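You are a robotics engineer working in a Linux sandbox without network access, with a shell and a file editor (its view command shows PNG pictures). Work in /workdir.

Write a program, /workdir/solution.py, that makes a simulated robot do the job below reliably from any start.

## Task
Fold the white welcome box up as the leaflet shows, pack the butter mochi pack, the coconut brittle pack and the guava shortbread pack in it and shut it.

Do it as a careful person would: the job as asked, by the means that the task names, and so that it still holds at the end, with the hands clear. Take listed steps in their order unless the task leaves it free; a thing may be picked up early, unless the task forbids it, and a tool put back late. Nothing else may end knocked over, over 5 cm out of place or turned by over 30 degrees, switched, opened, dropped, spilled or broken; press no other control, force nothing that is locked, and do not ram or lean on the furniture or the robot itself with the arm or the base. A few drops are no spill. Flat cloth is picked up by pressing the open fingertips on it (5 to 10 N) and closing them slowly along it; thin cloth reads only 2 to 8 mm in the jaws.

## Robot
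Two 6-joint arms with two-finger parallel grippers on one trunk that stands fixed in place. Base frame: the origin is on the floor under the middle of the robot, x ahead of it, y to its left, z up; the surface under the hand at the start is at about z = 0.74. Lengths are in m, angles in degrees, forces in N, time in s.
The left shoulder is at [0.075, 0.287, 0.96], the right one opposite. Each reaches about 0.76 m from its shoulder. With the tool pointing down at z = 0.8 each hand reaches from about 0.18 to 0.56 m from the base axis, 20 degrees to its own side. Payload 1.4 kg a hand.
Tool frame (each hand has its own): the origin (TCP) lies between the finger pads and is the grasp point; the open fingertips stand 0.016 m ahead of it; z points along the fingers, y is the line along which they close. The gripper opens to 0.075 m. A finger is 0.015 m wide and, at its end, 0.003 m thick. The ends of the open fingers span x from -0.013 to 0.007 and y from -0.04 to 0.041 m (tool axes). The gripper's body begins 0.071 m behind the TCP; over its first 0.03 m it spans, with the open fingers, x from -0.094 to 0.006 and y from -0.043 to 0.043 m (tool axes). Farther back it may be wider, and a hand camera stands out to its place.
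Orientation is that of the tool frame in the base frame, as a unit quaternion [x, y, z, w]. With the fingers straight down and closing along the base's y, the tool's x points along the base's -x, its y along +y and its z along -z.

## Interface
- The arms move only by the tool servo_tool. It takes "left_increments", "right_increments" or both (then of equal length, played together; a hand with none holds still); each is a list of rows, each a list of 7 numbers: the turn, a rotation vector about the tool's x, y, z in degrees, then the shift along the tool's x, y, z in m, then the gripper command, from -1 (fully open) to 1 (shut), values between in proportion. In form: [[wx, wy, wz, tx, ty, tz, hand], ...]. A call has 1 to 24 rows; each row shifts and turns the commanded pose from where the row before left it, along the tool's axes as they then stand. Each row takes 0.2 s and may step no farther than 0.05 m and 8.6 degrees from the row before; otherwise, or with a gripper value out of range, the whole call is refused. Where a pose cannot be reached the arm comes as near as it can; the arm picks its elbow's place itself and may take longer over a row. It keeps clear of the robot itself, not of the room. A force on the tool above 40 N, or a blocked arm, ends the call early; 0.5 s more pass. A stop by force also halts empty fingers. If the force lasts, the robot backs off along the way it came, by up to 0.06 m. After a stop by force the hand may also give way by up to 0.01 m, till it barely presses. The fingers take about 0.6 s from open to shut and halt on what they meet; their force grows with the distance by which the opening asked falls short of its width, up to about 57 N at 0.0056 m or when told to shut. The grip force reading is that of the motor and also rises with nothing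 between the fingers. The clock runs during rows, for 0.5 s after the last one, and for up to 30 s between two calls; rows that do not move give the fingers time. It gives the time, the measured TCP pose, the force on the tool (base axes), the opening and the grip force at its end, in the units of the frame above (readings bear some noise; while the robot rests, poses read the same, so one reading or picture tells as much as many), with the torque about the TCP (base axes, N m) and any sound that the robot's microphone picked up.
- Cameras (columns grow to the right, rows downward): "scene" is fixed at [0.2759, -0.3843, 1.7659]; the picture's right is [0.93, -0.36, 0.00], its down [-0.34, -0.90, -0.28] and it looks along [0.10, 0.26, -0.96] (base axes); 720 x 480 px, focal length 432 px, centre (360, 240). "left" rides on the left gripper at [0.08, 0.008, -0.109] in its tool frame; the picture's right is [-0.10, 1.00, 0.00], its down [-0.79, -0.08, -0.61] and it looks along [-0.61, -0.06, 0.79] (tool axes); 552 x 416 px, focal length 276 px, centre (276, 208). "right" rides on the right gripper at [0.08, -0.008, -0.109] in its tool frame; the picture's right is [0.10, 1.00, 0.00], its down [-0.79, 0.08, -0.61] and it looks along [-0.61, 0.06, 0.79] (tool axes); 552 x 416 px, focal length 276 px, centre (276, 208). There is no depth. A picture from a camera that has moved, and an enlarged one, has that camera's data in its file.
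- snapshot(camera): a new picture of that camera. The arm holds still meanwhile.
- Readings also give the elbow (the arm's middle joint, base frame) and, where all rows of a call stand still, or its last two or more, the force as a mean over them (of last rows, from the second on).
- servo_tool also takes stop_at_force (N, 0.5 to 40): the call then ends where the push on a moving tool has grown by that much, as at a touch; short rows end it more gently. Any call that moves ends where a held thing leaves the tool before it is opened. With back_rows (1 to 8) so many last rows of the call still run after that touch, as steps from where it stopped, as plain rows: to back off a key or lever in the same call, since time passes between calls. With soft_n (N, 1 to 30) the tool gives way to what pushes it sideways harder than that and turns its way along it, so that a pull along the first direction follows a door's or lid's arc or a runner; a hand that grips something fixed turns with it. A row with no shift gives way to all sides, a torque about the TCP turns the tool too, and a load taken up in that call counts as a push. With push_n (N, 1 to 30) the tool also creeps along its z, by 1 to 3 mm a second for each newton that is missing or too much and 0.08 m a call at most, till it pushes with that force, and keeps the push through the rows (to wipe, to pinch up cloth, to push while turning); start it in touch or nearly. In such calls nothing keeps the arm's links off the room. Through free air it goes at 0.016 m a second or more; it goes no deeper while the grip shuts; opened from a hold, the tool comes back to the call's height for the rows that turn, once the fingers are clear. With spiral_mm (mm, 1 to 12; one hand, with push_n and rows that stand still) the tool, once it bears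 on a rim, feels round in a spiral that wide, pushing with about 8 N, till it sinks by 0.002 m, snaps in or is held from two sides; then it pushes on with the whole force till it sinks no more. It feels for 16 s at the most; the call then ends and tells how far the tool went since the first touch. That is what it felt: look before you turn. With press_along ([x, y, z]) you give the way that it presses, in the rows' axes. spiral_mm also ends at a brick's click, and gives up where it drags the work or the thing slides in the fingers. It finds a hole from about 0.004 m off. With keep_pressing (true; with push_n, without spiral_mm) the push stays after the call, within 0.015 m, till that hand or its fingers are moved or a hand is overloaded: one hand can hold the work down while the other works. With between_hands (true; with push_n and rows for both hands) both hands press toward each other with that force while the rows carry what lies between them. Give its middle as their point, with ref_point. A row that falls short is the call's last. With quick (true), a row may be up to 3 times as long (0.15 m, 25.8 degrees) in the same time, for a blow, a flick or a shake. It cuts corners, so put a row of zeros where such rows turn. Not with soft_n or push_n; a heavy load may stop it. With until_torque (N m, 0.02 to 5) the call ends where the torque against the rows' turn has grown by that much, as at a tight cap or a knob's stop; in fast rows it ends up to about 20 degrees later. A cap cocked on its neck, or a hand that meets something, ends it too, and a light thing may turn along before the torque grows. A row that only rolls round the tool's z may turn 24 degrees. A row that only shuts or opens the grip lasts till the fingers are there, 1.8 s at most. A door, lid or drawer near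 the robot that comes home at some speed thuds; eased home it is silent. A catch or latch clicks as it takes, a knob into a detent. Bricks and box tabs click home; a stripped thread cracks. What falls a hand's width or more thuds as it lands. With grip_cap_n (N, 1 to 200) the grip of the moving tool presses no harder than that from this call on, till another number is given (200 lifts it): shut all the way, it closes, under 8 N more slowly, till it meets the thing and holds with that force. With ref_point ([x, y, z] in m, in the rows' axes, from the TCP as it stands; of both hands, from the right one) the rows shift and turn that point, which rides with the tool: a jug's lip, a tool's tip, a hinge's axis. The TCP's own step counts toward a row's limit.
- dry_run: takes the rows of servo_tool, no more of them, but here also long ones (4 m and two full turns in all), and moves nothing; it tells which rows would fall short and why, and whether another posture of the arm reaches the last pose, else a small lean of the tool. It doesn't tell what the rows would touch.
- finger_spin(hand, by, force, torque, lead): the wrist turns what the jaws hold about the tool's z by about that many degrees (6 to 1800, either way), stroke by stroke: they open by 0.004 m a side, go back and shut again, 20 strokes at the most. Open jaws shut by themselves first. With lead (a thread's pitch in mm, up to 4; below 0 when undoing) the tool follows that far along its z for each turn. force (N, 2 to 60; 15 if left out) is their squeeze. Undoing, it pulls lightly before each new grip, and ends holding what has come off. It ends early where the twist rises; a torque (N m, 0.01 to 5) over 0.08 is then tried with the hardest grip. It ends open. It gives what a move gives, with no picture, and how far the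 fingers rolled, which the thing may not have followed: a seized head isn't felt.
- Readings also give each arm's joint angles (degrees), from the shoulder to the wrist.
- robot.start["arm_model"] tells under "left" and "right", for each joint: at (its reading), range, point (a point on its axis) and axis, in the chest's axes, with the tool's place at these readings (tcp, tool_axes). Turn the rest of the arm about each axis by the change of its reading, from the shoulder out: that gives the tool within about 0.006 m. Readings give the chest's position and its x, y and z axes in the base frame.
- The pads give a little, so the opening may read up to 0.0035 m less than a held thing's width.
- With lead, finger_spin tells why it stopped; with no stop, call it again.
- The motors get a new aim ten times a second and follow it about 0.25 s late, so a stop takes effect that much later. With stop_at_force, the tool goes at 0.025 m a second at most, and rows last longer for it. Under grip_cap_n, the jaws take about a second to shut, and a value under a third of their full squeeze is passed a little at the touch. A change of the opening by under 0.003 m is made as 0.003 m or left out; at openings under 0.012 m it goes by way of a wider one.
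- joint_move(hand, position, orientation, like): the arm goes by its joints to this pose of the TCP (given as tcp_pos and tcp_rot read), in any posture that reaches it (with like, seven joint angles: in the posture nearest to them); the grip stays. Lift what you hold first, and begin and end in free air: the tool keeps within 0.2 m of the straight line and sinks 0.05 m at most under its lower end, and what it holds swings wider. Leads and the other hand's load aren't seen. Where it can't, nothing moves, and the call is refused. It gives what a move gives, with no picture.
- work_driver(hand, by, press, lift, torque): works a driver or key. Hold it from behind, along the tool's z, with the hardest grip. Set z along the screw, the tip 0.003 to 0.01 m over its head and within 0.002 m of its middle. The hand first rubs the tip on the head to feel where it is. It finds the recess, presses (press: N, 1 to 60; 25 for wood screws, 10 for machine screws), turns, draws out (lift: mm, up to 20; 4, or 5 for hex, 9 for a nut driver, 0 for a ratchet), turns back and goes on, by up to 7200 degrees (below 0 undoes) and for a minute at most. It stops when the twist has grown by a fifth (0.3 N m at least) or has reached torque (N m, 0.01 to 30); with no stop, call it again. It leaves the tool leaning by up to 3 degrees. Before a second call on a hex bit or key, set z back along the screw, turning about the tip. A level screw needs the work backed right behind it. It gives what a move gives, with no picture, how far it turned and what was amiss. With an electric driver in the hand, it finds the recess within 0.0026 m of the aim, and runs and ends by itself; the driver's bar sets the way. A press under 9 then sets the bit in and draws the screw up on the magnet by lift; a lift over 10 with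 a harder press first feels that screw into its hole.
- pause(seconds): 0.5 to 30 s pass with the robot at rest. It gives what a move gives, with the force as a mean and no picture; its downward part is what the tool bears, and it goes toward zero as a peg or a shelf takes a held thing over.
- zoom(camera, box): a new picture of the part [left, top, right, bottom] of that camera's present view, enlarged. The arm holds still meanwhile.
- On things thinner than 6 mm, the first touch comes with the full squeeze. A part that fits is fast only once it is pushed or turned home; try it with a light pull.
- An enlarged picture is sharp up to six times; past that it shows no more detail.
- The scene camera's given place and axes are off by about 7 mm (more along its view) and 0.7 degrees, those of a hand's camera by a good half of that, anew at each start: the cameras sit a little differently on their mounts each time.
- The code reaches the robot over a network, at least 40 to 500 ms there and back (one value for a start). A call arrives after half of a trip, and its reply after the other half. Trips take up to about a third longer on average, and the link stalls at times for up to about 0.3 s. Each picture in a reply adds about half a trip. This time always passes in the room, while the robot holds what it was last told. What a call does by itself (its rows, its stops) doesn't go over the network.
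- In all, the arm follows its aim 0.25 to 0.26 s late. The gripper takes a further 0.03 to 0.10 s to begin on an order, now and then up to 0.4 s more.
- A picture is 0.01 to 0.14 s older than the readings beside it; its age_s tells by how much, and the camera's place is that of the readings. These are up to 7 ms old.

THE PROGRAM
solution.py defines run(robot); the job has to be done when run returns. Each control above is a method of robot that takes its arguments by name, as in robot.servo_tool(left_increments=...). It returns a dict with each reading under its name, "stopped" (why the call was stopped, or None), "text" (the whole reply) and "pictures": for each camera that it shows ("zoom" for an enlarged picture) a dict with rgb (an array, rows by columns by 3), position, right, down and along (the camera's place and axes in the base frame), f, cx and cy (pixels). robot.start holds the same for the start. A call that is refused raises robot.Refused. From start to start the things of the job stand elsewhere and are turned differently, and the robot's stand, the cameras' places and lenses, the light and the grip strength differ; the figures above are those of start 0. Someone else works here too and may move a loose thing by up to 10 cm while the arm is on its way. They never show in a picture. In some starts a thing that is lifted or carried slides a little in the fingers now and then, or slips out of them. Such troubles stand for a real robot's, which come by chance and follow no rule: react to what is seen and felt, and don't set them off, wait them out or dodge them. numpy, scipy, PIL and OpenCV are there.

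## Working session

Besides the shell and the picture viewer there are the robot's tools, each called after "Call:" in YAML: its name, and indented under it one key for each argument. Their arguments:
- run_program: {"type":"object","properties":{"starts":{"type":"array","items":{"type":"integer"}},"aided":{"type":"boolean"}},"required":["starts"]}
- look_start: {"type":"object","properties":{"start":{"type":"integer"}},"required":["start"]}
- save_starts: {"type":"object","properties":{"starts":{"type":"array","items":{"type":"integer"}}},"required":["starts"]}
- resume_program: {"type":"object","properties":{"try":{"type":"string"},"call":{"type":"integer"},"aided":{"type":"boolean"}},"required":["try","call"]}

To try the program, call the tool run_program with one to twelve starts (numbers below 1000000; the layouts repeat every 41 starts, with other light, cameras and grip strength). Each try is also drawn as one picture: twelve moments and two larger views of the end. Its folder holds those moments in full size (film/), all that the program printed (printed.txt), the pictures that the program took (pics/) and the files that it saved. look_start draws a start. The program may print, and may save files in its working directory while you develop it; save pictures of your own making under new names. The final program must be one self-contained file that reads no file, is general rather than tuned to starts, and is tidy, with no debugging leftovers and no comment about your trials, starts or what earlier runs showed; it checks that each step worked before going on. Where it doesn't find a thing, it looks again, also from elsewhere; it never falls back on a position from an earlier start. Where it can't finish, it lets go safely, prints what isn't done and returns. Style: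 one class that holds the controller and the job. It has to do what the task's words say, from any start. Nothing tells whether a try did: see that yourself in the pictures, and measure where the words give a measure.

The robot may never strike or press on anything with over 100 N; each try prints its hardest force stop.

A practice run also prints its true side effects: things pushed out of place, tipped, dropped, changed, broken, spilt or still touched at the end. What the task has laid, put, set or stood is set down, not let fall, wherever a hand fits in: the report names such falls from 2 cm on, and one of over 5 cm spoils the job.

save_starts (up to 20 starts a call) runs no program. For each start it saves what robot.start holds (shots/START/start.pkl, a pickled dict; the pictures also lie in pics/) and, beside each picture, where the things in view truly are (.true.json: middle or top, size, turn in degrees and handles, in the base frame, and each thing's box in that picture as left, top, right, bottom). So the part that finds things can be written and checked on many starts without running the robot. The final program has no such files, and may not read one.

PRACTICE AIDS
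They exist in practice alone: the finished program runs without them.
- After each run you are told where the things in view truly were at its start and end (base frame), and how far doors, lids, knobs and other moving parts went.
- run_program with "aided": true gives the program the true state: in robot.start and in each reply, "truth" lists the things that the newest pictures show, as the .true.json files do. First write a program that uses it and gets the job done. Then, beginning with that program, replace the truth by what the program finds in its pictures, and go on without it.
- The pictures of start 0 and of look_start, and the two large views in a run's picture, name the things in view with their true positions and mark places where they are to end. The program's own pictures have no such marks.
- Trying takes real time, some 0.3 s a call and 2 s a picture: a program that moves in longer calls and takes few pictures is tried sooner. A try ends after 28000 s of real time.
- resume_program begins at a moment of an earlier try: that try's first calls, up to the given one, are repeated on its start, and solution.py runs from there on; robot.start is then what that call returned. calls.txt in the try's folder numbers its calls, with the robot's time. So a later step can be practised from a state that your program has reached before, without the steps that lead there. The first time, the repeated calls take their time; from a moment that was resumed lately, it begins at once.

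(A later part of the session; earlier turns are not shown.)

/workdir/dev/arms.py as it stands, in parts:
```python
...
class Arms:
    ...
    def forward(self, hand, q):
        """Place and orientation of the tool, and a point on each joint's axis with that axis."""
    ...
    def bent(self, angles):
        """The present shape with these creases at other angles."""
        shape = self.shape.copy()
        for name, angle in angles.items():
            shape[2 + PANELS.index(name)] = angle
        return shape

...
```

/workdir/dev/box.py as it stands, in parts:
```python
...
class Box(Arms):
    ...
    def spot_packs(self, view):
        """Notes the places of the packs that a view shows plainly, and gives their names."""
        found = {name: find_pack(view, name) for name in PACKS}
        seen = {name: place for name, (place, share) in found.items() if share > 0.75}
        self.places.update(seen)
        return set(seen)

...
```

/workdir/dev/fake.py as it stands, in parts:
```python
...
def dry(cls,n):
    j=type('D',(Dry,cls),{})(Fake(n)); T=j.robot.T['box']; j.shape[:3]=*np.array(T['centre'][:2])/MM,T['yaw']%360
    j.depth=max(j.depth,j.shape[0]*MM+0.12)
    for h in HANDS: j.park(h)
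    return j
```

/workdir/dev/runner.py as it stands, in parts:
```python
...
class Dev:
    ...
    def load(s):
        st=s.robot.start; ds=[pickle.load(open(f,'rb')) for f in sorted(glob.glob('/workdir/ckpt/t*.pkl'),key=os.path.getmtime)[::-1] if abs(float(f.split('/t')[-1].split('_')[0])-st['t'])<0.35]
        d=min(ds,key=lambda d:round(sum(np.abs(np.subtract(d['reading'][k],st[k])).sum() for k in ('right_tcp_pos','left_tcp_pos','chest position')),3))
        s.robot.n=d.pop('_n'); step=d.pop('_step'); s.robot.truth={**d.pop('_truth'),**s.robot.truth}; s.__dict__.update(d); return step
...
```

```bash
cd /workdir; for s in 3 5 6 9 12 0 19; do echo "=== $s"; sed -n '/== square_sides/,/== fold_ears/p' runs/100_start$s/log.txt | cut -c1-500; done; diff dev/box_v3.py dev/box.py | grep -n "fold_ear" ; ls runs/100_start4 runs/100_start4/film; ls runs/100_start4/pics | tail -20
```

```text
=== 3
== square_sides [390] t617 [0.394, -0.249] 180.0  lbe=-44 lfe=-44 ls=95 rbe=-42 rfe=-42 rs=95
-24,94 d1 F2; -8,94 d0 F0; 11,94 d2 F2; 41,90 d1 F1; 63,89 d2 F3; 91,89 d1 F-2; 113,90 d1 F-1; 141,89 d1 F-2; 156,89 d2 F-2; 160,89 d1 F-3;  Lr79(-5,-2,-1); M rbe=92+2;
-30,95 d4 F-2; -8,95 d1 F-0; 16,95 d1 F-2; 25,95 d11 F-3; 42,93 d14 F-1; 69,92 d13 F8; 101,92 d4 F6; 135,93 d13 F4; 152,88 d8 F3; 152,83 d3 F2;  Lr61(-5,-2,-1) ls=83+14; M lbe=87+1;
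 Lr70(-5,0,-0) ls=83+13;0:89/w0/F22 -10,82 d4 F-2; -0,83 d1 F-3; 21,84 d4 F1; 45,86 d2 F1; 68,88 d2 F2; 91,88 d2 F2; 110,88 d1 F1; 134,88 d3 F1; 151,87 d1 F2; 151,87 d1 F1;  Ll60(-6,0,-1) ls=83+13; M rfe=80+0;
-27,83 d4 F-3; -11,83 d1 F-3; 17,88 d1 F-3; 37,91 d2 F-3; 55,91 d3 F-0; 86,90 d4 F2; 114,90 d2 F2; 135,90 d2 F3; 161,88 d2 F3; 160,88 d1 F1;  Ll70(-5,1,-1); M lfe=85+1;

== fold_ears [492] t756 [0.394, -0.249] 180.0  lbe=87 lfe=85 ls=88 rbe=92 rfe=80 rs=87
=== 5
== square_sides [390] t566 [0.416, -0.19] 179.0  lbe=-42 lfe=-42 ls=94 rbe=-42 rfe=-42 rs=95
-24,94 d1 F1; -7,94 d1 F2; 12,94 d0 F1; 40,92 d1 F2; 61,90 d2 F2; 84,90 d2 F2; 114,91 d1 F2; 139,91 d2 F-0; 156,89 d1 F-1; 156,89 d1 F-1;  Lr85(-5,0,1); M rbe=90+2;
-29,94 d4 F-2; -7,94 d1 F-2; 14,94 d2 F-1; 32,94 d5 F-1; 54,93 d6 F-0; 82,92 d4 F0; 105,92 d3 F1; 135,93 d6 F4; 160,91 d2 F3; 159,89 d1 F2;  Lr65(-5,-1,1) ls=86+9; M lbe=92+2;
 Lr74(-4,2,1) ls=86+10;0:89/w0/F21 -19,88 d2 F-3; -4,88 d1 F1; 19,88 d2 F1; 44,88 d1 F1; 66,89 d2 F1; 91,90 d1 F1; 112,90 d1 F2; 139,89 d2 F1; 153,88 d1 F1; 154,88 d1 F1;  Ll74(-5,2,0) ls=86+9; M rfe=81+1;
-24,86 d4 F-3; -6,86 d1 F-2; 20,87 d1 F-4; 39,90 d2 F-2; 59,90 d3 F-1; 88,89 d4 F3; 112,90 d1 F2; 136,90 d2 F2; 157,86 d1 F3; 158,85 d1 F2;  Ll57(-5,2,0) ls=85+11; Ll69(-4,3,0) ls=85+11; M lfe=82-0;

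== fold_ears [496] t701 [0.416, -0.19] 179.0  lbe=92 lfe=82 ls=85 rbe=90 rfe=81 rs=88
=== 6
== square_sides [389] t601 [0.41, -0.142] 179.0  lbe=-38 lfe=-38 ls=93 rbe=-43 rfe=-43 rs=95
-24,95 d1 F2; -11,95 d2 F2; 11,95 d1 F1; 36,93 d2 F-1; 61,90 d1 F-0; 82,90 d1 F3; 112,90 d2 F1; 135,90 d2 F1; 156,89 d2 F-4; 156,89 d1 F-2;  Lr88(3,3,1); M rbe=90+2;
-27,93 d4 F-2; -7,93 d2 F-3; 20,93 d1 F-1; 39,93 d2 F-1; 60,92 d4 F-1; 90,92 d2 F-2; 113,92 d2 F1; 145,93 d1 F2; 160,87 d2 F2; 160,87 d1 F3;  Lr68(2,1,1) ls=85+10; M lbe=92+2;
 Lr75(3,4,1) ls=85+9;0:88/w0/F25 -23,88 d2 F-2; -9,88 d0 F-2; 15,88 d2 F1; 40,88 d1 F1; 59,88 d3 F1; 85,89 d1 F2; 108,90 d1 F0; 134,90 d1 F2; 154,88 d1 F-0; 154,88 d1 F2;  Ll78(2,3,0) ls=85+9; M rfe=80-0;
-23,85 d3 F-3; -1,86 d1 F-2; 21,87 d1 F-2; 42,89 d2 F-2; 63,89 d2 F-2; 89,89 d3 F-2; 114,87 d1 F2; 143,86 d2 F3; 155,82 d1 F4; 155,82 d1 F2;  Ll61(3,4,1) ls=82+13; M lfe=82-2;

== fold_ears [493] t735 [0.41, -0.142] 179.0  lbe=92 lfe=82 ls=82 rbe=90 rfe=80 rs=87
=== 9
== square_sides [388] t582 [0.394, -0.25] 179.0  lbe=-43 lfe=-43 ls=95 rbe=-43 rfe=-43 rs=95
-27,95 d1 F3; -15,95 d1 F1; 6,95 d1 F2; 34,93 d2 F1; 59,90 d1 F-2; 79,90 d1 F2; 109,90 d1 F0; 136,90 d1 F-0; 156,89 d1 F-2; 157,88 d1 F-3;  Lr86(2,2,1); M rbe=91+1;
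-28,95 d5 F-2; -8,95 d2 F-1; 13,95 d2 F-2; 30,94 d6 F-2; 44,93 d12 F1; 77,92 d7 F4; 104,92 d2 F2; 132,93 d5 F4; 153,91 d10 F2; 153,83 d5 F2;  Lr66(3,2,1) ls=83+13; M lbe=88+2;
 Lr73(4,5,1) ls=83+12;0:88/w0/F22 -18,88 d3 F-2; -9,88 d1 F-3; 11,88 d2 F1; 38,88 d1 F1; 60,88 d1 F0; 81,88 d1 F2; 105,88 d1 F0; 132,88 d2 F1; 153,88 d2 F2; 154,88 d2 F-2;  Ll69(3,4,0) ls=83+12; M rfe=81+1;
-29,83 d3 F-3; -12,83 d1 F-2; 18,88 d1 F-3; 39,89 d1 F-3; 56,89 d2 F-4; 84,88 d4 F2; 109,90 d2 F3; 135,90 d3 F2; 160,90 d2 F2; 159,90 d1 F1;  Ll73(3,4,1); M lfe=84+2;

== fold_ears [491] t717 [0.393, -0.25] 179.0  lbe=88 lfe=84 ls=90 rbe=91 rfe=81 rs=87
=== 12
== square_sides [433] t632 [0.387, -0.247] 177.0  lbe=-44 lfe=-44 ls=95 rbe=-42 rfe=-42 rs=95
-26,94 d1 F1; -7,93 d2 F1<0,-2,0>; 8,93 d3 F2; 37,93 d2 F0; 58,90 d3 F1; 85,91 d2 F2; 113,91 d2 F-0; 137,91 d1 F-2; 157,89 d1 F-2; 158,89 d1 F-2;  Lr87(7,12,2); M rbe=91+1;
-30,95 d4 F1; -11,95 d2 F-2; 14,95 d1 F-2; 22,95 d13 F-3; 42,93 d15 F0; 76,92 d10 F5; 105,92 d7 F6; 135,93 d14 F3; 154,91 d9 F1; 152,83 d3 F0;  Lr63(6,12,3) ls=83+13; M lbe=87+3;
 Lr75(7,13,3) ls=83+13;0:89/w0/F20 -14,84 d2 F-2; -0,84 d2 F-2; 15,84 d3 F2; 42,86 d2 F1; 63,87 d3 F1; 88,88 d2 F2; 109,89 d1 F1; 130,89 d0 F1; 151,88 d1 F1; 152,88 d1 F0;  Ll72(6,12,2) ls=83+13; M rfe=79+1;
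-44,83 d2 F-2; -20,77 d9 F-1; 22,88 d9 F-3; 38,89 d1 F-4; 58,89 d3 F-4; 88,89 d3 F2; 114,89 d2 F2; 140,89 d3 F2; 161,87 d1 F2; 161,87 d1 F2;  Ll53(7,12,3) ls=87+10; Ll66(8,12,3) ls=87+10; M lfe=85-1;

== fold_ears [541] t769 [0.386, -0.247] 177.0  lbe=87 lfe=85 ls=87 rbe=91 rfe=79 rs=88
=== 0
== square_sides [387] t672 [0.396, -0.238] -178.0  lbe=-44 lfe=-44 ls=96 rbe=-43 rfe=-43 rs=95
-26,95 d1 F2; -7,95 d2 F2; 8,95 d3 F2; 40,91 d1 F2; 61,90 d1 F0; 82,91 d2 F-2; 111,92 d1 F0; 138,92 d1 F1; 157,89 d1 F-1; 158,89 d1 F-1;  Lr77(-6,-9,-2); M rbe=92+0;
-31,96 d4 F-0; -9,96 d2 F-2; 13,96 d3 F-2; 26,95 d9 F-0; 43,93 d13 F-1; 73,92 d10 F6; 105,92 d3 F3; 137,93 d13 F3; 154,88 d8 F2; 153,83 d3 F2;  Lr63(-6,-10,-2) ls=83+13; M lbe=89+1;
 Lr70(-6,-7,-2) ls=83+13;0:89/w0/F19 -18,86 d3 F-2; -7,86 d2 F-2; 14,86 d1 F1; 39,87 d2 F2; 62,87 d2 F1; 82,88 d1 F2; 106,88 d2 F2; 129,88 d1 F-0; 148,88 d2 F2; 150,88 d2 F1;  Ll67(-7,-7,-2) ls=83+13; M rfe=80+2;
-19,80 d8 F-3; -4,83 d8 F-3; 17,87 d3 F-3; 37,88 d2 F-3; 56,88 d2 F-3; 85,88 d3 F2; 108,88 d1 F3; 134,88 d2 F2; 158,87 d1 F4; 159,86 d1 F3;  Ll58(-6,-6,-2) ls=86+11; Ll69(-5,-6,-2) ls=86+11; M lfe=84+2;

== fold_ears [492] t830 [0.396, -0.238] -178.0  lbe=89 lfe=84 ls=86 rbe=92 rfe=80 rs=88
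=== 19
== square_sides [407] t658 [0.408, -0.079] 177.0  lbe=-45 lfe=-45 ls=97 rbe=-43 rfe=-43 rs=95
-26,94 d1 F1; -19,94 d1 F0; 6,96 d2 F2; 36,92 d1 F1; 58,90 d1 F1; 82,91 d1 F0; 109,91 d0 F2; 136,91 d1 F3; 156,89 d2 F3; 157,89 d1 F-1;  Lr84(2,14,2); M rbe=90+2;
-29,96 d5 F-3; -9,96 d1 F-2; 12,96 d1 F-2; 23,95 d10 F-3; 44,93 d12 F2; 92,92 d14 F-2; 105,91 d8 F-0; 132,88 d1 F3; 158,87 d2 F2; 157,87 d1 F1;  Lr62(2,14,2) ls=86+11; M lbe=90+2;
<-2,0,0> Lr75(2,16,2) ls=86+10;0:89/w0/F26 -20,89 d2 F-2; -14,89 d2 F2; 11,89 d1 F3; 39,89 d1 F2; 61,89 d1 F2; 84,89 d1 F2; 107,90 d1 F3; 132,90 d1 F2; 155,88 d2 F1; 156,88 d2 F-0;  Ll79(1,17,2) ls=86+10; M rfe=82-0;
-25,86 d4 F-1; -3,87 d1 F-3; 17,89 d1 F-2; 39,90 d1 F-2; 61,90 d2 F-2; 84,90 d1 F-2; 103,90 d1 F-1; 134,88 d4 F2; 156,88 d1 F2; 156,88 d1 F3;  Ll68(2,17,2) ls=88+9; M lfe=82-0;

== fold_ears [510] t796 [0.406, -0.078] 177.0  lbe=90 lfe=82 ls=88 rbe=90 rfe=82 rs=87
91:<     def fold_ear(self, name, hand, over=160):
93:>     def fold_ear(self, name, hand, dwell):
113:<                     self.fold_ear(name, pusher)
116:>                     self.fold_ear(name, pusher, dwell)
419:>                                          self.fold_ears, self.reach_under, self.roll_front),
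runs/100_start4:
calls.txt
film
film.png
log.txt
look0051.pkl
look0073.pkl
look0076.pkl
look0078.pkl
look0101.pkl
look0104.pkl
look0106.pkl
look0131.pkl
look0134.pkl
look0136.pkl
look0164.pkl
look0167.pkl
look0169.pkl
look0184.pkl
look0186.pkl
look0212.pkl
look0215.pkl
look0217.pkl
look0243.pkl
look0246.pkl
look0248.pkl
look0263.pkl
look0265.pkl
look0296.pkl
look0299.pkl
look0302.pkl
look0317.pkl
look0321.pkl
look0361.pkl
look0364.pkl
look0368.pkl
look0406.pkl
look0409.pkl
look0432.pkl
look0435.pkl
look0458.pkl
look0479.pkl
look0482.pkl
look0485.pkl
look0488.pkl
pics
printed.txt
solution.py

runs/100_start4/film:
00_0s.png
01_58s.png
02_109s.png
03_164s.png
04_235s.png
05_299s.png
06_404s.png
07_471s.png
08_531s.png
09_625s.png
10_688s.png
11_698s.png
497_right.json
497_right.png
498_scene.json
498_scene.png
518_right.json
518_right.png
519_scene.json
519_scene.png
521_right.json
521_right.png
522_scene.json
522_scene.png
524_right.json
524_right.png
525_scene.json
525_scene.png
527_right.json
527_right.png
528_scene.json
528_scene.png
```

```bash
cd /workdir; for v in 2 3 4; do echo "== v$v"; sed -n '/def fold_ear(/,/def front_pose/p' dev/box_v$v.py | head -36; done; for r in runs/093_start*; do echo $r; sed -n '/== square_sides/,/== fold_ears/p' $r/log.txt | sed -n 3p | cut -c1-260; done
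```

```text
== v2
    def fold_ear(self, name, hand, over=160):
        """Sweeps an ear in and far past square with the shut fingers, while the other hand holds the base."""
        wall, (side, end), _, length = CREASES[name]
        sign = np.sign(side)

        def pose(angle, rot, clear=0.0):
            height = np.interp(angle, (0, 60, 160), (12, 32, 16))
            radius = np.interp(angle, (30, 90), (length - 10, 36))
            hinge = self.at(sign * (88 + 45 * cos(self.angle(wall)) * (1 if clear else 0.4)), end, height)
            if sign > 0:
                rot = rot @ turn(UP, -np.sign(end) * np.interp(angle, (30, 150), (-45, 0)))
            fold = turn(UP, sign * np.sign(end) * angle)
            out, normal = fold @ self.along(0, end), fold @ self.along(-sign, 0)
            points = finger_points() @ rot.T
            points = points[points[:, 2] < (48 - height if clear else 42 - height) * MM]
            tip = (hinge + out * (radius * MM - np.mean(points @ out))
                   - normal * ((CARD / 2 + clear) * MM + np.max(points @ normal)))
            return tip - rot[:, 2] * TIP, rot

        first = min(self.angle(name), 90)
        angles = np.r_[np.arange(first + 15, over, 24), over, over]
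        rot = self.apart(hand, lambda rot: [pose(first, rot, 9)] + [pose(a, rot) for a in angles[::2]], 10)
        self.approach(hand, lambda: pose(first, rot, 9), 0)
        self.follow(hand, [pose(a, rot) for a in angles], name)
        self.move(hand, [pose(a, rot, 4) for a in (120, 85)])
        self.lift(hand, 50)
        self.measure(hand, 1.7 * end, name)
        print()

    def front_pose(self, u, z, lean, width, pitch):
== v3
    def fold_ear(self, name, hand, over=160):
        """Sweeps an ear in and far past square with the shut fingers, while the other hand holds the base."""
        wall, (side, end), _, length = CREASES[name]
        sign = np.sign(side)

        def pose(angle, rot, clear=0.0):
            height = np.interp(angle, (0, 60, 150), (12, 22, 11))
            radius = np.interp(angle, (30, 90), (length - 10, 38))
            hinge = self.at(sign * (88 + 45 * cos(self.angle(wall)) * (1 if clear else 0.4)), end, height)
            if sign > 0:
                rot = rot @ turn(UP, -np.sign(end) * np.interp(angle, (30, 150), (-45, 0)))
            else:
                pitch = np.degrees(np.arcsin(rot[:, 2] @ self.along(-1, 0)))
                rot = turn(self.along(0, 1), max(0, np.interp(angle, (20, 100), (0, 25)) - pitch)) @ rot
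            fold = turn(UP, sign * np.sign(end) * angle)
            out, normal = fold @ self.along(0, end), fold @ self.along(-sign, 0)
            points = finger_points() @ rot.T
            points = points[points[:, 2] < (48 - height if clear else 42 - height) * MM]
            tip = (hinge + out * (radius * MM - np.mean(points @ out))
                   - normal * ((CARD / 2 + clear) * MM + np.max(points @ normal)))
            return tip - rot[:, 2] * TIP, rot

        first = min(self.angle(name) - 5, 80)
        angles = np.r_[np.arange(first + 20, over - 8, 24), over, over]
        rot = self.apart(hand, lambda rot: [pose(first, rot, 9)] + [pose(a, rot) for a in angles[::2]], 10)
        self.approach(hand, lambda: pose(first, rot, 9), 0)
        self.follow(hand, [pose(a, rot) for a in angles], name)
        self.move(hand, [pose(a, rot, 4) for a in (120, 85)])
        self.lift(hand, 50)
        self.measure(hand, 1.7 * end, name, upright=False)
        print()

    def front_pose(self, u, z, lean, width, pitch):
== v4
    def fold_ear(self, name, hand, over=160):
        """Sweeps an ear in and far past square with the shut fingers, while the other hand holds the base."""
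        wall, (side, end), _, length = CREASES[name]
        sign = np.sign(side)

        def pose(angle, rot, clear=0.0):
            height = np.interp(angle, (0, 60, 150), (12, 22, 11))
            radius = np.interp(angle, (30, 90), (length - 10, 38))
            hinge = self.at(sign * (88 + 45 * cos(self.angle(wall)) * (1 if clear else 0.4)), end, height)
            if sign > 0:
                rot = rot @ turn(UP, -np.sign(end) * np.interp(angle, (30, 150), (-45, 0)))
            else:
                pitch = np.degrees(np.arcsin(rot[:, 2] @ self.along(-1, 0)))
                rot = turn(self.along(0, 1), max(0, np.interp(angle, (20, 100), (0, 25)) - pitch)) @ rot
            fold = turn(UP, sign * np.sign(end) * angle)
            out, normal = fold @ self.along(0, end), fold @ self.along(-sign, 0)
            points = finger_points() @ rot.T
            points = points[points[:, 2] < (48 - height if clear else 42 - height) * MM]
            tip = (hinge + out * (radius * MM - np.mean(points @ out))
                   - normal * ((CARD / 2 + clear) * MM + np.max(points @ normal)))
            return tip - rot[:, 2] * TIP, rot

        first = min(self.angle(name) - 5, 80)
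        angles = np.r_[np.arange(first + 20, over - 8, 24), over, over]
        rot = self.apart(hand, lambda rot: [pose(first, rot, 9)] + [pose(a, rot) for a in angles[::2]], 10)
        self.approach(hand, lambda: pose(first, rot, 9), 0)
        self.follow(hand, [pose(a, rot) for a in angles])
        self.move(hand, [pose(a, rot, 4) for a in (120, 85)])
        self.lift(hand, 50)
        self.measure(hand, [(np.clip(side, -20, 65), 1.7 * end, 0)], {name: (-60, 112, 2)})
        print()

    def front_pose(self, u, z, lean, width, pitch):
runs/093_start1
-31,96 d3 F-1; -10,96 d2 F-1; 14,96 d1 F-2; 25,95 d10 F-3; 46,93 d12 F1; 90,92 d8 F-1; 105,92 d9 F1; 133,88 d2 F3; 158,88 d1 F2; 158,87 d1 F1;  Lr62(-8,-2,-0) ls=87+11; M lbe=84+2;
runs/093_start10
77,89 d1 F1; 103,89 d0 F1; 126,89 d1 F2; 160,89 d1 F-1; 161,89 d1 F-1;  Lr81(7,5,1); M rbe=87+1;
runs/093_start12
-30,95 d3 F-2; -8,95 d1 F-1; 14,95 d2 F-2; 26,94 d9 F-0; 48,93 d11 F-1; 72,92 d12 F6; 107,92 d1 F2; 133,93 d14 F1; 151,88 d7 F1; 151,83 d3 F3;  Lr64(7,12,2) ls=83+13; M lbe=79-1;
runs/093_start13
-31,96 d4 F-1; -9,96 d1 F-1; 13,96 d1 F-2; 23,95 d10 F-3; 41,93 d13 F1; 60,92 d18 F11; 96,92 d7 F5; 138,93 d10 F4; 156,92 d10 F2; 154,83 d4 F1;  Lr64(-3,2,0) ls=83+13; M lbe=82+0;
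runs/093_start14
-30,95 d3 F-0; -10,95 d1 F-2; 13,95 d1 F-3; 26,95 d9 F-3; 40,93 d16 F-1<-1,-2,0>; 69,92 d15 F11; 77,92 d20 F17; 81,92 d28 F27; 154,90 d12 F2; 155,83 d9 F2;  Lr62(-17,-11,-1) ls=83+13; M lbe=82+0;
runs/093_start15
-33,95 d3 F-2; -11,95 d1 F-1; 12,95 d1 F-1; 26,94 d7 F-2; 49,93 d9 F-1; 85,92 d3 F-1; 106,92 d10 F1; 138,91 d4 F3; 160,88 d1 F2; 159,86 d1 F2;  Lr61(-1,1,-0) ls=86+11; M lbe=85+1;
runs/093_start16
-30,96 d5 F-1; -9,96 d1 F-3; 14,96 d2 F-2; 23,95 d10 F-1<-1,-2,-1>; 40,93 d15 F0; 66,92 d15 F12; 101,92 d5 F6; 139,93 d11 F3; 154,90 d9 F3; 153,83 d4 F2;  Lr62(-3,-10,-2) ls=83+14; M lbe=83+1;
runs/093_start17
-28,95 d5 F-2; -8,95 d1 F-2; 16,95 d1 F-1; 25,95 d11 F-3; 39,93 d16 F1; 71,92 d14 F7; 119,92 d6 F3; 143,93 d10 F0; 155,89 d4 F2; 156,87 d2 F2;  Lr60(2,3,1) ls=85+11; M lbe=84+2;
runs/093_start19
-28,95 d4 F-1; -10,95 d1 F-2; 15,95 d1 F-2; 29,94 d7 F-2; 55,92 d5 F-1<-2,-1,0>; 89,92 d8 F-3; 104,92 d6 F4; 137,91 d2 F1; 158,88 d1 F4; 158,88 d1 F2;  Lr62(3,14,2) ls=87+9; M lbe=83+1;
runs/093_start4
-31,96 d5 F-2<0,-2,0>; -10,96 d2 F-2; 16,96 d1 F-2; 22,96 d12 F-3; 34,97 d19 F-1; 53,93 d25 F8; 74,92 d24 F13; 78,92 d31 F26; 150,93 d9 F2; 152,88 d10 F1;  Lr65(4,7,0) ls=86+11; M lbe=80+0;
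runs/093_start7
73,91 d1 F1; 92,91 d2 F-0; 119,91 d1 F0; 144,88 d2 F1; 155,88 d2 F-3; 156,88 d0 F-2;  Lr85(-8,-10,-2); M rbe=84+2;
runs/093_start8
-31,96 d4 F-2; -10,96 d2 F-3; 14,96 d1 F-2; 22,96 d12 F-3; 40,93 d15 F-0; 62,92 d18 F12; 94,92 d9 F4; 134,93 d8 F3; 152,92 d11 F2; 153,85 d4 F2;  Lr63(4,3,1) ls=84+13; M lbe=82-0;
```

View /workdir/runs/100_start4/film/10_688s.png

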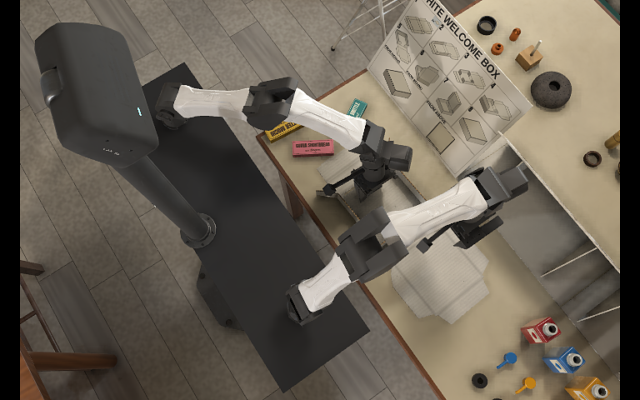

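```bash
cd /workdir; sed -n '538,552p' runs/100_start11/calls.txt | cut -c1-260; python - <<'E'
import pickle,numpy as np
s=pickle.load(open('shots/0/start.pkl','rb'))
print(s['arm_model']['left']['range'], s['arm_model']['left']['at']); print(s['arm_model']['right']['range'])
E
cat dev/fake.py dev/t_dry.py; grep -h "stretched" runs/100_*/log.txt | cut -c1-120 | sort | uniq -c | sort -rn | head -20
```

```text
538 860.2 s servo_tool
539 860.5 s snapshot
540 860.8 s snapshot
541 865.0 s servo_tool
542 865.9 s servo_tool
543 867.0 s servo_tool
544 868.3 s servo_tool
545 869.4 s servo_tool
546 870.6 s servo_tool
547 871.9 s servo_tool
548 873.2 s servo_tool
549 874.6 s servo_tool
550 875.9 s servo_tool
551 877.0 s servo_tool
552 878.1 s servo_tool
[[-148.0, 173.0], [-88.0, 118.0], [0.0, 0.0], [2.0, 175.0], [-88.0, 88.0], [2.0, 178.0], [-118.0, 118.0]] [41.01, 11.19, 0.0, 84.65, 84.05, 90.19, 40.65]
[[-148.0, 173.0], [-88.0, 118.0], [0.0, 0.0], [2.0, 175.0], [-88.0, 88.0], [2.0, 178.0], [-118.0, 118.0]]
"""Kinematic stand-in: checks rows and joint limits only."""
from box import *
from dbg import shot
import traceback
class Fake:
    class Refused(Exception): pass
    def __init__(s,n):
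        s.start,s.T=shot(n); s.kin=Arms(s); s.r={k:v for k,v in s.start.items() if k!='pictures'}; s.r.update(stopped=None,text='')
        s.kin.reading=s.r; s.kin.depth=9; s.kin.flaws={h:np.zeros(18) for h in HANDS}; s.cmd={h:s.kin.read(h) for h in HANDS}; s.n=0; s.rows=0; s.floor=0.7425; s.least=42; s.path=[]
    def servo_tool(s,**kw):
        s.n+=1; s.r=dict(s.r,text='')
        for h in HANDS:
            rows=kw.get(h+'_increments')
            if not rows: continue
            assert len(rows)<=24; p,rot=s.cmd[h]; q=np.radians(np.array(s.r[h+'_joint angles'])[JOINTS]); s.rows+=len(rows)
            for i,row in enumerate(rows):
                assert np.linalg.norm(row[:3])<=8.6 and np.linalg.norm(row[3:6])<=0.05 and abs(row[6])<=1,row
                p=p+rot@row[3:6]; rot=rot@spin(row[:3]); q,m=s.kin.inverse(h,p,rot,q); s.path.append((h,p,rot,q))
                if m<1.0:
                    print('!!',h,'call',s.n,'row',i,'of',len(rows),'margin %.1f'%m,np.degrees(q).round(),p.round(3),[f.name for f in traceback.extract_stack()[-7:-2]][::-1])
                    if m<-20: raise RuntimeError('far out of reach')
                    if m<-3: s.r['text']=h+' hand out of reach'; p,rot=s.kin.forward(h,q)[:2]; break
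            s.cmd[h]=p,rot; ja=np.zeros(7); ja[JOINTS]=np.degrees(q); tip=(p+rot[:,2]*TIP)[2]
            s.r.update({h+'_tcp_pos':p,h+'_tcp_rot':Rotation.from_matrix(rot).as_quat(),h+'_joint angles':ja,h+'_force':[0,0,min(26,max(0,(s.floor-tip)*4000))],h+'_grip_width':max((1-row[6])*0.0375,min(s.least*MM,s.r[h+'_grip_width']))})
        return s.r
    def pause(s,seconds): return s.r
class Dry:
    def note(s,*w): pass
    def state(s,*w): pass
    def error(s,hand,q,flaws=None): return np.zeros(3),np.eye(3)
    def view(s,hand): pass
    at_ear=False
    def fold_ear(s,*a): s.at_ear=True; super().fold_ear(*a); s.at_ear=False
    def spot_packs(s,view):
        for k in PACKS:
            t=s.robot.T[k]; s.places.setdefault(k,np.r_[np.array(t["centre"][:2])/MM,t["yaw"]+90])
        return set(PACKS)
    def fit(s,view,loose): return s.shape,{1:1},1
    def measure(s,hand,spots,ranges,*a):
        import arms; arms.agreement=lambda *a:(0,0); arms.breadth=lambda *a:0; old=s.shape.copy(); super().measure(hand,spots,{k:(0,1) for k in ranges},*a); s.shape=old
        for n in ranges:
            a=s.angle(n); s.shape=s.bent({n:(92 if s.at_ear else -30) if "ear" in n else 35 if n=="front wall" else (25 if a<5 else 55 if not s.again else 90) if n=="back wall" else (8 if a<5 else 44 if not s.again else [70,90][s.again-1]) if n=="lid" else 80 if 40<a<50 else 20 if a<9 else 45 if a<30 else 92})
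        if "lid" in ranges and old[2+PANELS.index("lid")]>80: s.again+=1
    again=0
    def touch(s,hand,**k): return s.pose(hand)[0][2]-4*MM
def dry(cls,n):
    j=type('D',(Dry,cls),{})(Fake(n)); T=j.robot.T['box']; j.shape[:3]=*np.array(T['centre'][:2])/MM,T['yaw']%360
    j.depth=max(j.depth,j.shape[0]*MM+0.12)
    for h in HANDS: j.park(h)
    return j
from fake import *
import sys,time
class B(Box):
    seats=0
    def seat(s): s.heard='click'*s.seats; s.seats+=1; super().seat()
    def transfer(s,name,*plan): print(name[0],plan[0],plan[1],plan[2].round(),plan[3].round(),end=' | '); super().transfer(name,*plan)
import builtins,box; box.print=lambda *a:None
for n in map(int,sys.argv[1:]):
    j=dry(B,n); print('==',n,j.shape[:3]); t=time.time()
    for f in (j.fold_sides,j.square_sides,j.fold_ears,j.reach_under,j.roll_front,j.pack,j.fold_flap,j.fold_wings,j.shut):
        try: f()
        except RuntimeError as e: print('FAIL',e)
        print(f.__name__,j.robot.n,'%.0fs'%(time.time()-t),end='; ')
    print()
      1  >>545 left : row 1 (row 1: the arm is stretched; short by 0.005 m and 0.0 degrees)
      1  >>543 left : row 1 (row 1: the arm is stretched; short by 0.005 m and 0.0 degrees)
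```

```bash
cd /workdir; sed -n '/== fold_sides/,$p' runs/100_start18/log.txt | cut -c1-700; echo; echo ==== 19; sed -n '/== fold_wings/,$p' runs/100_start19/log.txt | cut -c1-1500
```

```text
== fold_sides [279] t487 [0.382, -0.266] -180.0  ls=75 rs=81
 Lr81(-9,-4,0);<8,5,0> Lr87(-5,-3,-1); M rs=82-2; Ll84(-7,-2,-1);FAIL the left hand found nothing under it

==== 19
== fold_wings [1021] t1509 [0.436, -0.028] 177.0  fw=89 iw=87 lbe=90 lfe=90 llw=95 ls=90 lf=72 rbe=90 rfe=90 rlw=96 rs=90 wt=92
 Ll70(-2,14,3) iw=87-8;   lean 25;  Lr85(-3,16,3) iw=87-8;3,-2,72 d5 F-4; 7,-1,72 d12 F-0; 7,6,72 d4 F-2<3,4,-1>; 7,4,72 d3 F-1; 7,2,72 d4 F-1;  >>1044 right : row 2 (row 2: joint 4 at its end ; short by 0.011 m and 1.0 degrees)
7,2,72 d24 F0; 7,14,72 d4 F5; 7,24,72 d8 F4; <-1,-2,0> Lr83(-1,18,3) iw=87-7; Pg(455,-73,178)e(15,14,1) Pb(451,36,177)e(1,17,1) Pc(451,-19,176)e(7,16,1) Lr86(1,16,2); Lr86(-1,16,2) iw=87-7; M bw=28-8 l=6+12;28,6,72 d3 F-2; 28,6,72 d2 F-2; 28,8,72 d1 F-2; 28,10,72 d2 F1; 28,13,72 d2 F0; 28,15,72 d2 F-2; 28,17,72 d2 F-1; 28,18,72 d3 F1; 28,27,72 d1 F0; 90,38,72 d3 F1; 90,48,72 d4 F3; 90,57,72 d2 F4; 90,66,72 d2 F2;  Ll69(-3,19,2) iw=87-7;90,66,72 d3 F0; 90,66,72 d3 F0; 90,68,72 d2 F0;  [1079] t1594 [0.437, -0.027] 177.0  bw=90 fw=89 iw=87 lbe=90 lfe=90 llw=95 ls=90 l=68 lf=72 rbe=90 rfe=90 rlw=96 rs=90 wt=92
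90,68,72 d1 F1; 90,68,72 d1 F2; 90,68,72 d1 F2; 90,68,72 d1 F0;  [1084] t1600 [0.437, -0.027] 177.0  bw=90 fw=89 iw=87 lbe=90 lfe=90 llw=95 ls=90 l=68 lf=72 rbe=90 rfe=90 rlw=96 rs=90 wt=92
90,70,72 d0 F0; 90,71,82 d1 F-1; 90,72,101 d1 F2; 90,73,114 d1 F1; 88,77,111 d3 F2; 88,80,104 d4 F2; 88,86,92 d5 F1; 89,88,92 d4 F2;  [1096] t1619 [0.437, -0.027] 177.0  bw=90 fw=89 iw=87 lbe=90 lfe=90 llw=95 ls=90 l=89 lf=91 rbe=90 rfe=90 rlw=96 rs=90 wt=92
 Lr79(-1,17,2) iw=87-7 l=52+38 lf=73+15; Pg(451,-70,0)e(11,17,3) Pb(449,36,177)e(0,17,1) Pc(450,-17,179)e(6,18,3) Lr78(1,15,2) iw=87-7 lf=73+15; Lr51(1,16,3) iw=87-8 lf=73+15;<3,-2,2> Lr46(15,18,7) iw=87-7 lf=73+15;<-46,-29,-18> Lr41(55,13,3) iw=87-7; Lr32(115,-22,4) iw=87-7 lf=73+15;FAIL the box is not to be made out
```

```bash
cd /workdir; for d in runs/100_start{0,3,5,6,9,12,19}; do echo "== $d"; sed -n '/== pack/,/== fold_flap/p' $d/log.txt | sed -E 's/ L[rl][0-9]+\([^)]*\)[^;]*;//g' | grep -v "^== pack" | cut -c1-420; grep "== shut\|FAIL" $d/log.txt | tail -1 | cut -c1-250; done
```

```text
== runs/100_start0
<-23,111,0> M rs=90+0;   lid flap (0, 1) ease 4.4 up 0.9; -3:0/w62/F26 -3:0/w62/F26 -3:0/w55/F25 -3:0/w54/F23 -3:0/w54/F25 99:44/w36/F18<-1,4,0>  M lf=23-1;
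   lid flap (0, 1) ease 4.5 up 0.5; 0:23/w75/F23 0:23/w75/F25 0:24/w66/F24 0:25/w65/F25 99:128/w25/F25 <0,2,-1> M lf=73-1;

== fold_flap [794] t1333 [0.41, -0.118] -179.0  fw=89 iw=86 lbe=88 lfe=90 ls=90 lf=73 rbe=91 rfe=90 rs=90 wt=93
FAIL the lid would not stay shut
== runs/100_start3
<-19,119,0> M rs=90-0;   lid flap (0, 1) ease 4.4 up 5.8; -3:0/w62/F22 -3:0/w62/F22 -3:0/w55/F24<0,-3,0> -3:0/w53/F24 -3:0/w53/F23 99:43/w36/F17<0,9,0>  M lf=24-4;
   lid flap (0, 1) ease 4.5 up 2.8; 0:24/w75/F25 0:24/w75/F23 0:24/w66/F26 0:26/w65/F24 99:120/w29/F23  M lf=68-0;

== fold_flap [778] t1183 [0.413, -0.121] 180.0  fw=89 iw=86 lbe=87 lfe=90 ls=90 lf=68 rbe=92 rfe=90 rs=90 wt=93
== shut [1103] t1700 [0.449, -0.129] -179.0  bw=87 fw=89 iw=86 lbe=89 lfe=90 llw=94 ls=90 l=93 lf=87 rbe=89 rfe=90 rlw=94 rs=90 wt=93
== runs/100_start5
<-17,105,-1> M rs=90+0;   lid flap (0, 1) ease 4.4 up 2.6; -3:0/w62/F25 -3:0/w62/F26 -3:0/w55/F24<0,-3,0> -3:0/w50/F24 -3:1/w50/F26 99:43/w36/F13<0,4,0>  M lf=20-0;
   lid flap (0, 1) ease 4.5 up 1.8; 0:20/w75/F26 0:20/w75/F25 0:20/w66/F24 0:22/w63/F25 0:22/w63/F24 99:117/w28/F21  M lf=66+0;

== fold_flap [815] t1166 [0.415, -0.082] 178.0  fw=89 iw=87 lbe=91 lfe=90 ls=90 lf=66 rbe=89 rfe=90 rs=90 wt=92
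== shut [1165] t1668 [0.447, -0.084] 180.0  bw=88 fw=89 iw=87 lbe=89 lfe=90 llw=95 ls=90 l=94 lf=86 rbe=89 rfe=90 rlw=96 rs=90 wt=92
== runs/100_start6
<-19,58,0> M rs=90+0;   lid flap (0, 1) ease 4.4 up -0.4; -3:0/w62/F26 -3:0/w62/F26 -3:0/w54/F26<0,-4,0> -3:0/w52/F26 -3:0/w52/F25 99:44/w36/F17<0,6,0>  M lf=23-3;
   lid flap (0, 1) ease 4.5 up -0.1; 0:23/w75/F26 0:23/w75/F25 0:23/w66/F24 0:24/w65/F26 0:25/w64/F26 99:122/w28/F24  M lf=70+0;

== fold_flap [811] t1213 [0.406, -0.084] 179.0  fw=89 iw=85 lbe=92 lfe=90 ls=90 lf=70 rbe=90 rfe=90 rs=90 wt=94
== shut [1162] t1716 [0.428, -0.092] 174.0  bw=87 fw=89 iw=85 lbe=89 lfe=90 llw=93 ls=90 l=92 lf=87 rbe=90 rfe=90 rlw=94 rs=92 wt=94
== runs/100_start9
<-19,116,-1> M rs=90+0;   lid flap (0, 1) ease 4.4 up 0.2; -3:0/w62/F27 -3:0/w62/F25 -3:0/w53/F27<0,-3,0> -3:0/w52/F23 -3:0/w52/F23 99:44/w36/F18<1,7,0>  M lf=22+2;
   lid flap (0, 1) ease 4.4 up 1.2; 0:22/w75/F22 0:22/w75/F25 0:22/w66/F25 0:24/w64/F25 0:25/w64/F25 99:125/w25/F24  M lf=71-1;

== fold_flap [801] t1182 [0.406, -0.128] 178.0  fw=89 iw=87 lbe=87 lfe=90 ls=90 lf=71 rbe=90 rfe=90 rs=90 wt=92
== shut [1159] t1741 [0.435, -0.132] 179.0  bw=87 fw=89 iw=87 lbe=89 lfe=90 llw=91 ls=90 l=93 lf=86 rbe=89 rfe=90 rlw=97 rs=90 wt=92
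== runs/100_start12
<-15,118,-1> M rs=90+0;   lid flap (0, 1) ease 4.4 up 2.0; -3:0/w62/F26 -3:0/w62/F24 -3:0/w54/F26<0,-3,0> -3:0/w54/F24 99:43/w36/F18<1,9,0>  M lf=24-4;
   lid flap (0, 1) ease 4.4 up 0.8; 0:24/w75/F27 0:24/w75/F26 0:24/w66/F24 0:26/w66/F26 99:124/w27/F21  M lf=70-2;

== fold_flap [848] t1197 [0.405, -0.121] 177.0  fw=89 iw=85 lbe=87 lfe=90 ls=90 lf=70 rbe=90 rfe=90 rs=90 wt=94
== shut [1228] t1762 [0.433, -0.126] 176.0  bw=87 fw=89 iw=86 lbe=89 lfe=90 llw=97 ls=90 l=91 lf=88 rbe=90 rfe=90 rlw=96 rs=92 wt=94
== runs/100_start19
<-17,46,0> M rs=90+0;   lid flap (0, 1) ease 4.4 up 0.5; -3:0/w62/F28 -3:0/w62/F25 -3:0/w54/F25<-1,-2,0> -3:0/w52/F26 -3:0/w52/F24 99:44/w36/F18<1,5,0>  M lf=24+0;
   lid flap (0, 1) ease 4.5 up 0.3; 0:24/w75/F28 0:24/w75/F25 0:24/w66/F25 0:26/w63/F27 0:27/w63/F27 99:127/w24/F26  M lf=72-0;

== fold_flap [796] t1207 [0.407, -0.029] 177.0  fw=89 iw=87 lbe=90 lfe=90 ls=90 lf=72 rbe=90 rfe=90 rs=90 wt=92
 Lr79(-1,17,2) iw=87-7 l=52+38 lf=73+15; Pg(451,-70,0)e(11,17,3) Pb(449,36,177)e(0,17,1) Pc(450,-17,179)e(6,18,3) Lr78(1,15,2) iw=87-7 lf=73+15; Lr51(1,16,3) iw=87-8 lf=73+15;<3,-2,2> Lr46(15,18,7) iw=87-7 lf=73+15;<-46,-29,-18> Lr41(55,13,3) iw=87-7
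```

```bash
cd /workdir; sed -n '/== reach_under/,/== roll_front/p' runs/100_start0/log.txt | sed -E 's/ L[rl][0-9]+\([^)]*\)[^;]*;//g' | cut -c1-1800; grep "^==" runs/100_start0/log.txt | tail -4;  sed -n '/== fold_wings/,$p' runs/100_start0/log.txt | sed -E 's/ L[rl][0-9]+\([^)]*\)[^;]*;//g' | cut -c1-700 | head -14
```

```text
== reach_under [519] t877 [0.392, -0.24] -179.0  fw=38 lbe=89 lfe=84 ls=86 rbe=91 rfe=86 rs=90
0:90/w0/F22 49,2,2,89,86,86,84 d2 F1; 60,3,3,89,86,87,86 d1 F0; 72,4,3,89,86,88,87 d3 F1; 87,4,3,89,86,89,89 d2 F1; 91,26,12,89,86,90,91 d1 F4; 91,59,11,89,86,90,94 d1 F5; 91,74,10,89,87,91,95 d7 F4; 90,85,9,89,89,90,95 d13 F5; 89,98,14,90,90,90,92 d14 F6; 89,98,33,90,90,90,91 d16 F4; 89,97,53,90,90,90,90 d14 F4; 89,97,57,90,90,90,90 d13 F2; 0:90,70,110,90,90,90,90/w9/F5 101:90,70,110,90,90,90,90/w9/F1<-1,2,0> 22:90,70,110,90,90,90,90/w9/F-0 22:90,70,110,90,90,90,90/w9/F4 22:90,70,110,90,90,90,90/w9/F5 22:90,70,110,90,90,90,90/w9/F9 22:90,71,110,90,90,90,90/w9/F10 22:90,71,109,90,90,90,90/w9/F14 22:90,71,109,90,90,90,90/w9/F15 22:90,72,108,90,90,90,90/w9/F19  >>567 heard: click, click
18:90,80,100,90,90,90,90/w9/F19 14:90,89,90,90,90,90,90/w0/F15 22:90,94,87,90,90,90,90/w0/F24 
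== roll_front [591] t979 [0.392, -0.238] -179.0  fw=89 iw=86 lbe=89 lfe=90 ls=90 rbe=91 rfe=90 rs=90 wt=93
== roll_front [591] t979 [0.392, -0.238] -179.0  fw=89 iw=86 lbe=89 lfe=90 ls=90 rbe=91 rfe=90 rs=90 wt=93
== pack [722] t1215 [0.434, -0.234] -178.0  fw=89 iw=86 lbe=89 lfe=90 ls=90 rbe=91 rfe=90 rs=90 wt=93
== fold_flap [794] t1333 [0.41, -0.118] -179.0  fw=89 iw=86 lbe=88 lfe=90 ls=90 lf=73 rbe=91 rfe=90 rs=90 wt=93
== fold_wings [1036] t1746 [0.442, -0.117] -176.0  fw=89 iw=86 lbe=88 lfe=90 llw=98 ls=90 lf=73 rbe=91 rfe=90 rlw=95 rs=90 wt=93
== fold_wings [1036] t1746 [0.442, -0.117] -176.0  fw=89 iw=86 lbe=88 lfe=90 llw=98 ls=90 lf=73 rbe=91 rfe=90 rlw=95 rs=90 wt=93
   lean 40; 5,-1,73 d4 F-5<0,-2,0>; 5,4,73 d8 F-2<-1,2,-1>; 5,6,73 d6 F-1<3,3,1>; 5,5,73 d2 F-1; 5,3,73 d3 F-1; 5,3,73 d3 F-0; 5,12,73 d4 F2; 5,8,73 d1 F-1; <-1,-2,-1> Pb(447,-81,0)e(1,-8,-3) Pc(449,-129,3)e(0,-6,0) Pg(447,-182,0)e(-2,-10,-2) M bw=32-8 l=-1+11;32,-1,73 d4 F-2; 32,-1,73 d2 F-3; 32,0,73 d3 F-1; 32,2,73 d1 F-2; 32,4,73 d2 F0; 32,5,73 d2 F-1; 32,6,73 d5 F-1; 32,15,73 d3 F-1; 32,31,73 d2 F2; 32,42,73 d3 F3; 90,51,73 d2 F3; 90,59,73 d1 F3; 90,67,73 d1 F2; 90,68,73 d3 F-2; 90,68,73 d2 F-1; 90,70,73 d0 F2;  [1094] t1844 [0.443, -0.117] -176.0  bw=90 fw=89 iw=86 lbe=89 lfe=90 llw=98 ls=90 l=70 lf=73 rbe=91 rfe=90 rlw=95 rs=90 wt=93
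90,70,73 d3 F2; 90,70,73 d2 F2; 90,70,73 d4 F-3; 90,70,73 d2 F-4<0,3,1>;  [1099] t1851 [0.443, -0.113] -176.0  bw=90 fw=89 iw=86 lbe=90 lfe=90 llw=98 ls=90 l=70 lf=73 rbe=91 rfe=90 rlw=95 rs=90 wt=93
90,70,73 d1 F-1; 90,71,80 d1 F0; 90,73,97 d1 F1; 89,75,110 d1 F0; 87,80,108 d3 F2; 87,84,100 d4 F1; 88,86,92 d4 F2; 90,90,90 d3 F2;  [1112] t1874 [0.443, -0.112] -176.0  bw=90 fw=89 iw=86 lbe=90 lfe=90 llw=98 ls=90 l=90 lf=90 rbe=91 rfe=90 rlw=95 rs=90 wt=93
 Pb(449,-76,1)e(3,-7,-2) Pc(449,-127,1)e(0,-8,-1) Pg(446,-175,2)e(-3,-7,0)<-2,-1,-1><1,2,-1> M bw=42+10 l=54-2; [1136] t1925 [0.442, -0.112] -178.0  bw=42 fw=89 iw=86 lbe=89 lfe=90 llw=98 ls=90 l=54 lf=74 rbe=89 rfe=90 rlw=95 rs=90 wt=93
42,121,-62 d10 F10<-16,-34,-5>; 42,124,-63 d9 F6; 42,128,-67 d6 F4; 42,129,-70 d5 F5; 42,129,-75 d5 F4; 42,127,-79 d4 F5; 42,126,-85 d3 F4<-1,1,2>; 42,124,-90 d3 F4; 42,122,-94 d5 F7; 42,121,-97 d8 F11<-3,3,0>; 42,120,-102 d14 F17<0,7,1>; 42,116,-105 d2 F-0; 42,116,-105 d1 F-0; 42,116,-106 d2 F-1;  [1164] t1972 [0.423, -0.134] -180.0  bw=42 fw=89 iw=91 lbe=146 lfe=90 llw=158 ls=89 l=116 lf=-106 rbe=89 rfe=90 rlw=107 rs=90 wt=90
42,127,-118 d54 F22<-14,-81,-5>; 42,126,-122 d63 F32; 42,126,-129 d48 F18<-4,-8,1>; 42,125,-128 d44 F23;  [1169] t1980 [0.403, -0.224] 176.0  bw=42 fw=89 iw=95 lbe=172 lfe=90 llw=135 ls=89 l=125 lf=-128 rbe=89 rfe=90 rlw=132 rs=89 wt=86
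42,125,-129 d1 F-1; 42,124,-129 d1 F-2; 42,123,-130 d1 F-0; 42,123,-130 d3 F-1; 42,122,-130 d4 F-0; 42,122,-131 d1 F1; 42,122,-131 d3 F2; 42,122,-131 d3 F-0;  [1181] t2002 [0.402, -0.225] 176.0  bw=42 fw=90 iw=100 lbe=172 lfe=90 llw=137 ls=88 l=120 lf=-131 rbe=89 rfe=90 rlw=134 rs=88 wt=80
<-4,-3,1> Pc(410,-231,18)e(1,-6,-2) Pg(418,-275,16)e(-1,-11,-4) M bw=22+14 l=77-17; [1197] t2041 [0.398, -0.228] 177.0  bw=22 fw=90 iw=101 lbe=172 lfe=90 llw=98 ls=89 l=77 lf=-78 rbe=104 rfe=90 rlw=95 rs=89 wt=80
22,80,-78 d1 F-1; 22,82,-78 d1 F1; 22,84,-77 d2 F-0; 22,85,-73 d2 F1; 22,85,-72 d1 F-1; 41,88,-72 d1 F1; 42,96,-72 d2 F3; 42,102,-72 d1 F2; 42,108,-72 d1 F3; 42,111,-72 d2 F2; 45,111,-72 d4 F-1; 45,111,-72 d2 F-1; 45,111,-72 d1 F-0;  [1224] t2086 [0.398, -0.228] 177.0  bw=45 fw=90 iw=100 lbe=172 lfe=90 llw=99 ls=89 l=111 lf=-72 rbe=172 rfe=90 rlw=99 rs=89 wt=80
45,111,-72 d2 F2; 38,97,-72 d1 F2<1,4,0>; 31,95,-72 d3 F-2<1,16,0>; 30,94,-72 d2 F-1<0,11,0>;  [1229] t2093 [0.4, -0.197] 177.0  bw=30 fw=90 iw=100 lbe=172 lfe=90 llw=98 ls=89 l=94 lf=-72 rbe=155 rfe=90 rlw=99 rs=89 wt=80
30,94,-72 d1 F-2; 30,94,-72 d3 F-1; 30,94,-72 d1 F1; 30,94,-72 d1 F1; 30,94,-72 d2 F0; 30,94,-72 d1 F0; 30,94,-72 d2 F-1; 30,93,-72 d1 F0;  [1240] t2114 [0.4, -0.196] 177.0  bw=30 fw=90 iw=100 lbe=172 lfe=90 llw=98 ls=89 l=93 lf=-72 rbe=153 rfe=90 rlw=99 rs=89 wt=80
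 Pb(385,-139,174)e(0,-5,-2) Pc(405,-199,19)e(-3,-6,-2) Pg(417,-242,18)e(-3,-9,-3) M bw=22+18 l=77-31; [1256] t2151 [0.4, -0.196] 177.0  bw=22 fw=90 iw=100 lbe=172 lfe=90 llw=98 ls=89 l=77 lf=-72 rbe=104 rfe=90 rlw=95 rs=89 wt=80
22,77,-72 d3 F-1; 22,77,-72 d1 F-0; 22,80,-72 d1 F-0; 22,84,-72 d1 F-1; 22,85,-72 d2 F-0; 22,84,-71 d1 F0; 22,88,-71 d1 F2; 22,93,-71 d1 F2; 22,99,-71 d1 F2; 22,102,-71 d1 F2; 22,108,-71 d1 F1; 22,114,-71 d1 F1; 42,114,-71 d4 F-0; 42,114,-71 d2 F-1; 42,114,-71 d0 F-0;  [1285] t2198 [0.4, -0.196] 177.0  bw=42 fw=90 iw=100 lbe=172 lfe=90 llw=99 ls=89 l=114 lf=-71 rbe=172 rfe=90 rlw=99 rs=89 wt=80
```

```bash
cd /workdir/dev; cat > t_elbow.py <<'E'
from fake import *
j=dry(Box,11); a=j.arms['left']
for e in (100,120,130,140,145,150,155,160,165,170,175):
    q=np.radians([0,60,e,0,90,0]); p,r,pts,ax=j.forward('left',q); print(e,'%.4f'%np.linalg.norm(pts[3]-pts[1]),end=' | ')
print()
import box; box.print=lambda *a:None
class B(Box):
    def seat(s): s.heard='click'; super().seat()
for n,(x,y) in ((11,(422,-170)),(18,(392,-261)),(2,(415,-100))):
    j=dry(B,n); j.spot_packs(None); j.shape[:3]=x,y,180; j.row=y*MM; j.shape=j.bent({'right side':78,'left side':78})
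    for f in (j.square_sides,j.fold_ears,j.reach_under,j.roll_front,j.pack,j.fold_flap,j.fold_wings,j.shut):
        k=len(j.robot.path)
        try: f()
        except RuntimeError as e: print('FAIL',e)
        print(f.__name__,*['%s%.0f'%(h[0],max([np.degrees(q[2]) for hh,_,_,q in j.robot.path[k:] if hh==h]+[0])) for h in HANDS],end='; ')
    print()
E
python t_elbow.py
```

```text
100 0.3769 | 120 0.3099 | 130 0.2728 | 140 0.2336 | 145 0.2133 | 150 0.1927 | 155 0.1716 | 160 0.1503 | 165 0.1287 | 170 0.1069 | 175 0.0849 | 
square_sides l116 r136; fold_ears l105 r141; reach_under l100 r127; roll_front l103 r113; pack l113 r119; fold_flap l0 r122; fold_wings l0 r149; shut l116 r119; 
square_sides l120 r142; fold_ears l98 r141; reach_under l102 r139; roll_front l114 r129; pack l113 r139; fold_flap l0 r130; fold_wings l0 r144; shut l118 r118; 
square_sides l115 r133; fold_ears l121 r143; reach_under l103 r120; roll_front l100 r102; pack l111 r112; fold_flap l0 r108; fold_wings l0 r147; shut l115 r118; 
```

```bash
cd /workdir/dev; sed -i 's/for e in (100,120,130,140,145,150,155,160,165,170,175)/for e in (-10,0,2,6,10,14,18,22,26,30,35,40)/; s/max(\[np.degrees(q\[2\]) for hh,_,_,q in j.robot.path\[k:\] if hh==h\]+\[0\])/min([np.degrees(q[2]) for hh,_,_,q in j.robot.path[k:] if hh==h]+[999])/' t_elbow.py; python t_elbow.py
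```

```text
-10 0.5052 | 0 0.5125 | 2 0.5135 | 6 0.5151 | 10 0.5160 | 14 0.5163 | 18 0.5159 | 22 0.5149 | 26 0.5133 | 30 0.5111 | 35 0.5074 | 40 0.5028 | 
square_sides l20 r62; fold_ears l20 r67; reach_under l43 r84; roll_front l23 r79; pack l33 r33; fold_flap l999 r70; fold_wings l999 r58; shut l34 r62; 
square_sides l25 r56; fold_ears l16 r52; reach_under l21 r82; roll_front l20 r96; pack l43 r36; fold_flap l999 r67; fold_wings l999 r58; shut l25 r56; 
square_sides l54 r55; fold_ears l29 r62; reach_under l48 r90; roll_front l34 r64; pack l24 r32; fold_flap l999 r64; fold_wings l999 r60; shut l28 r54; 
```

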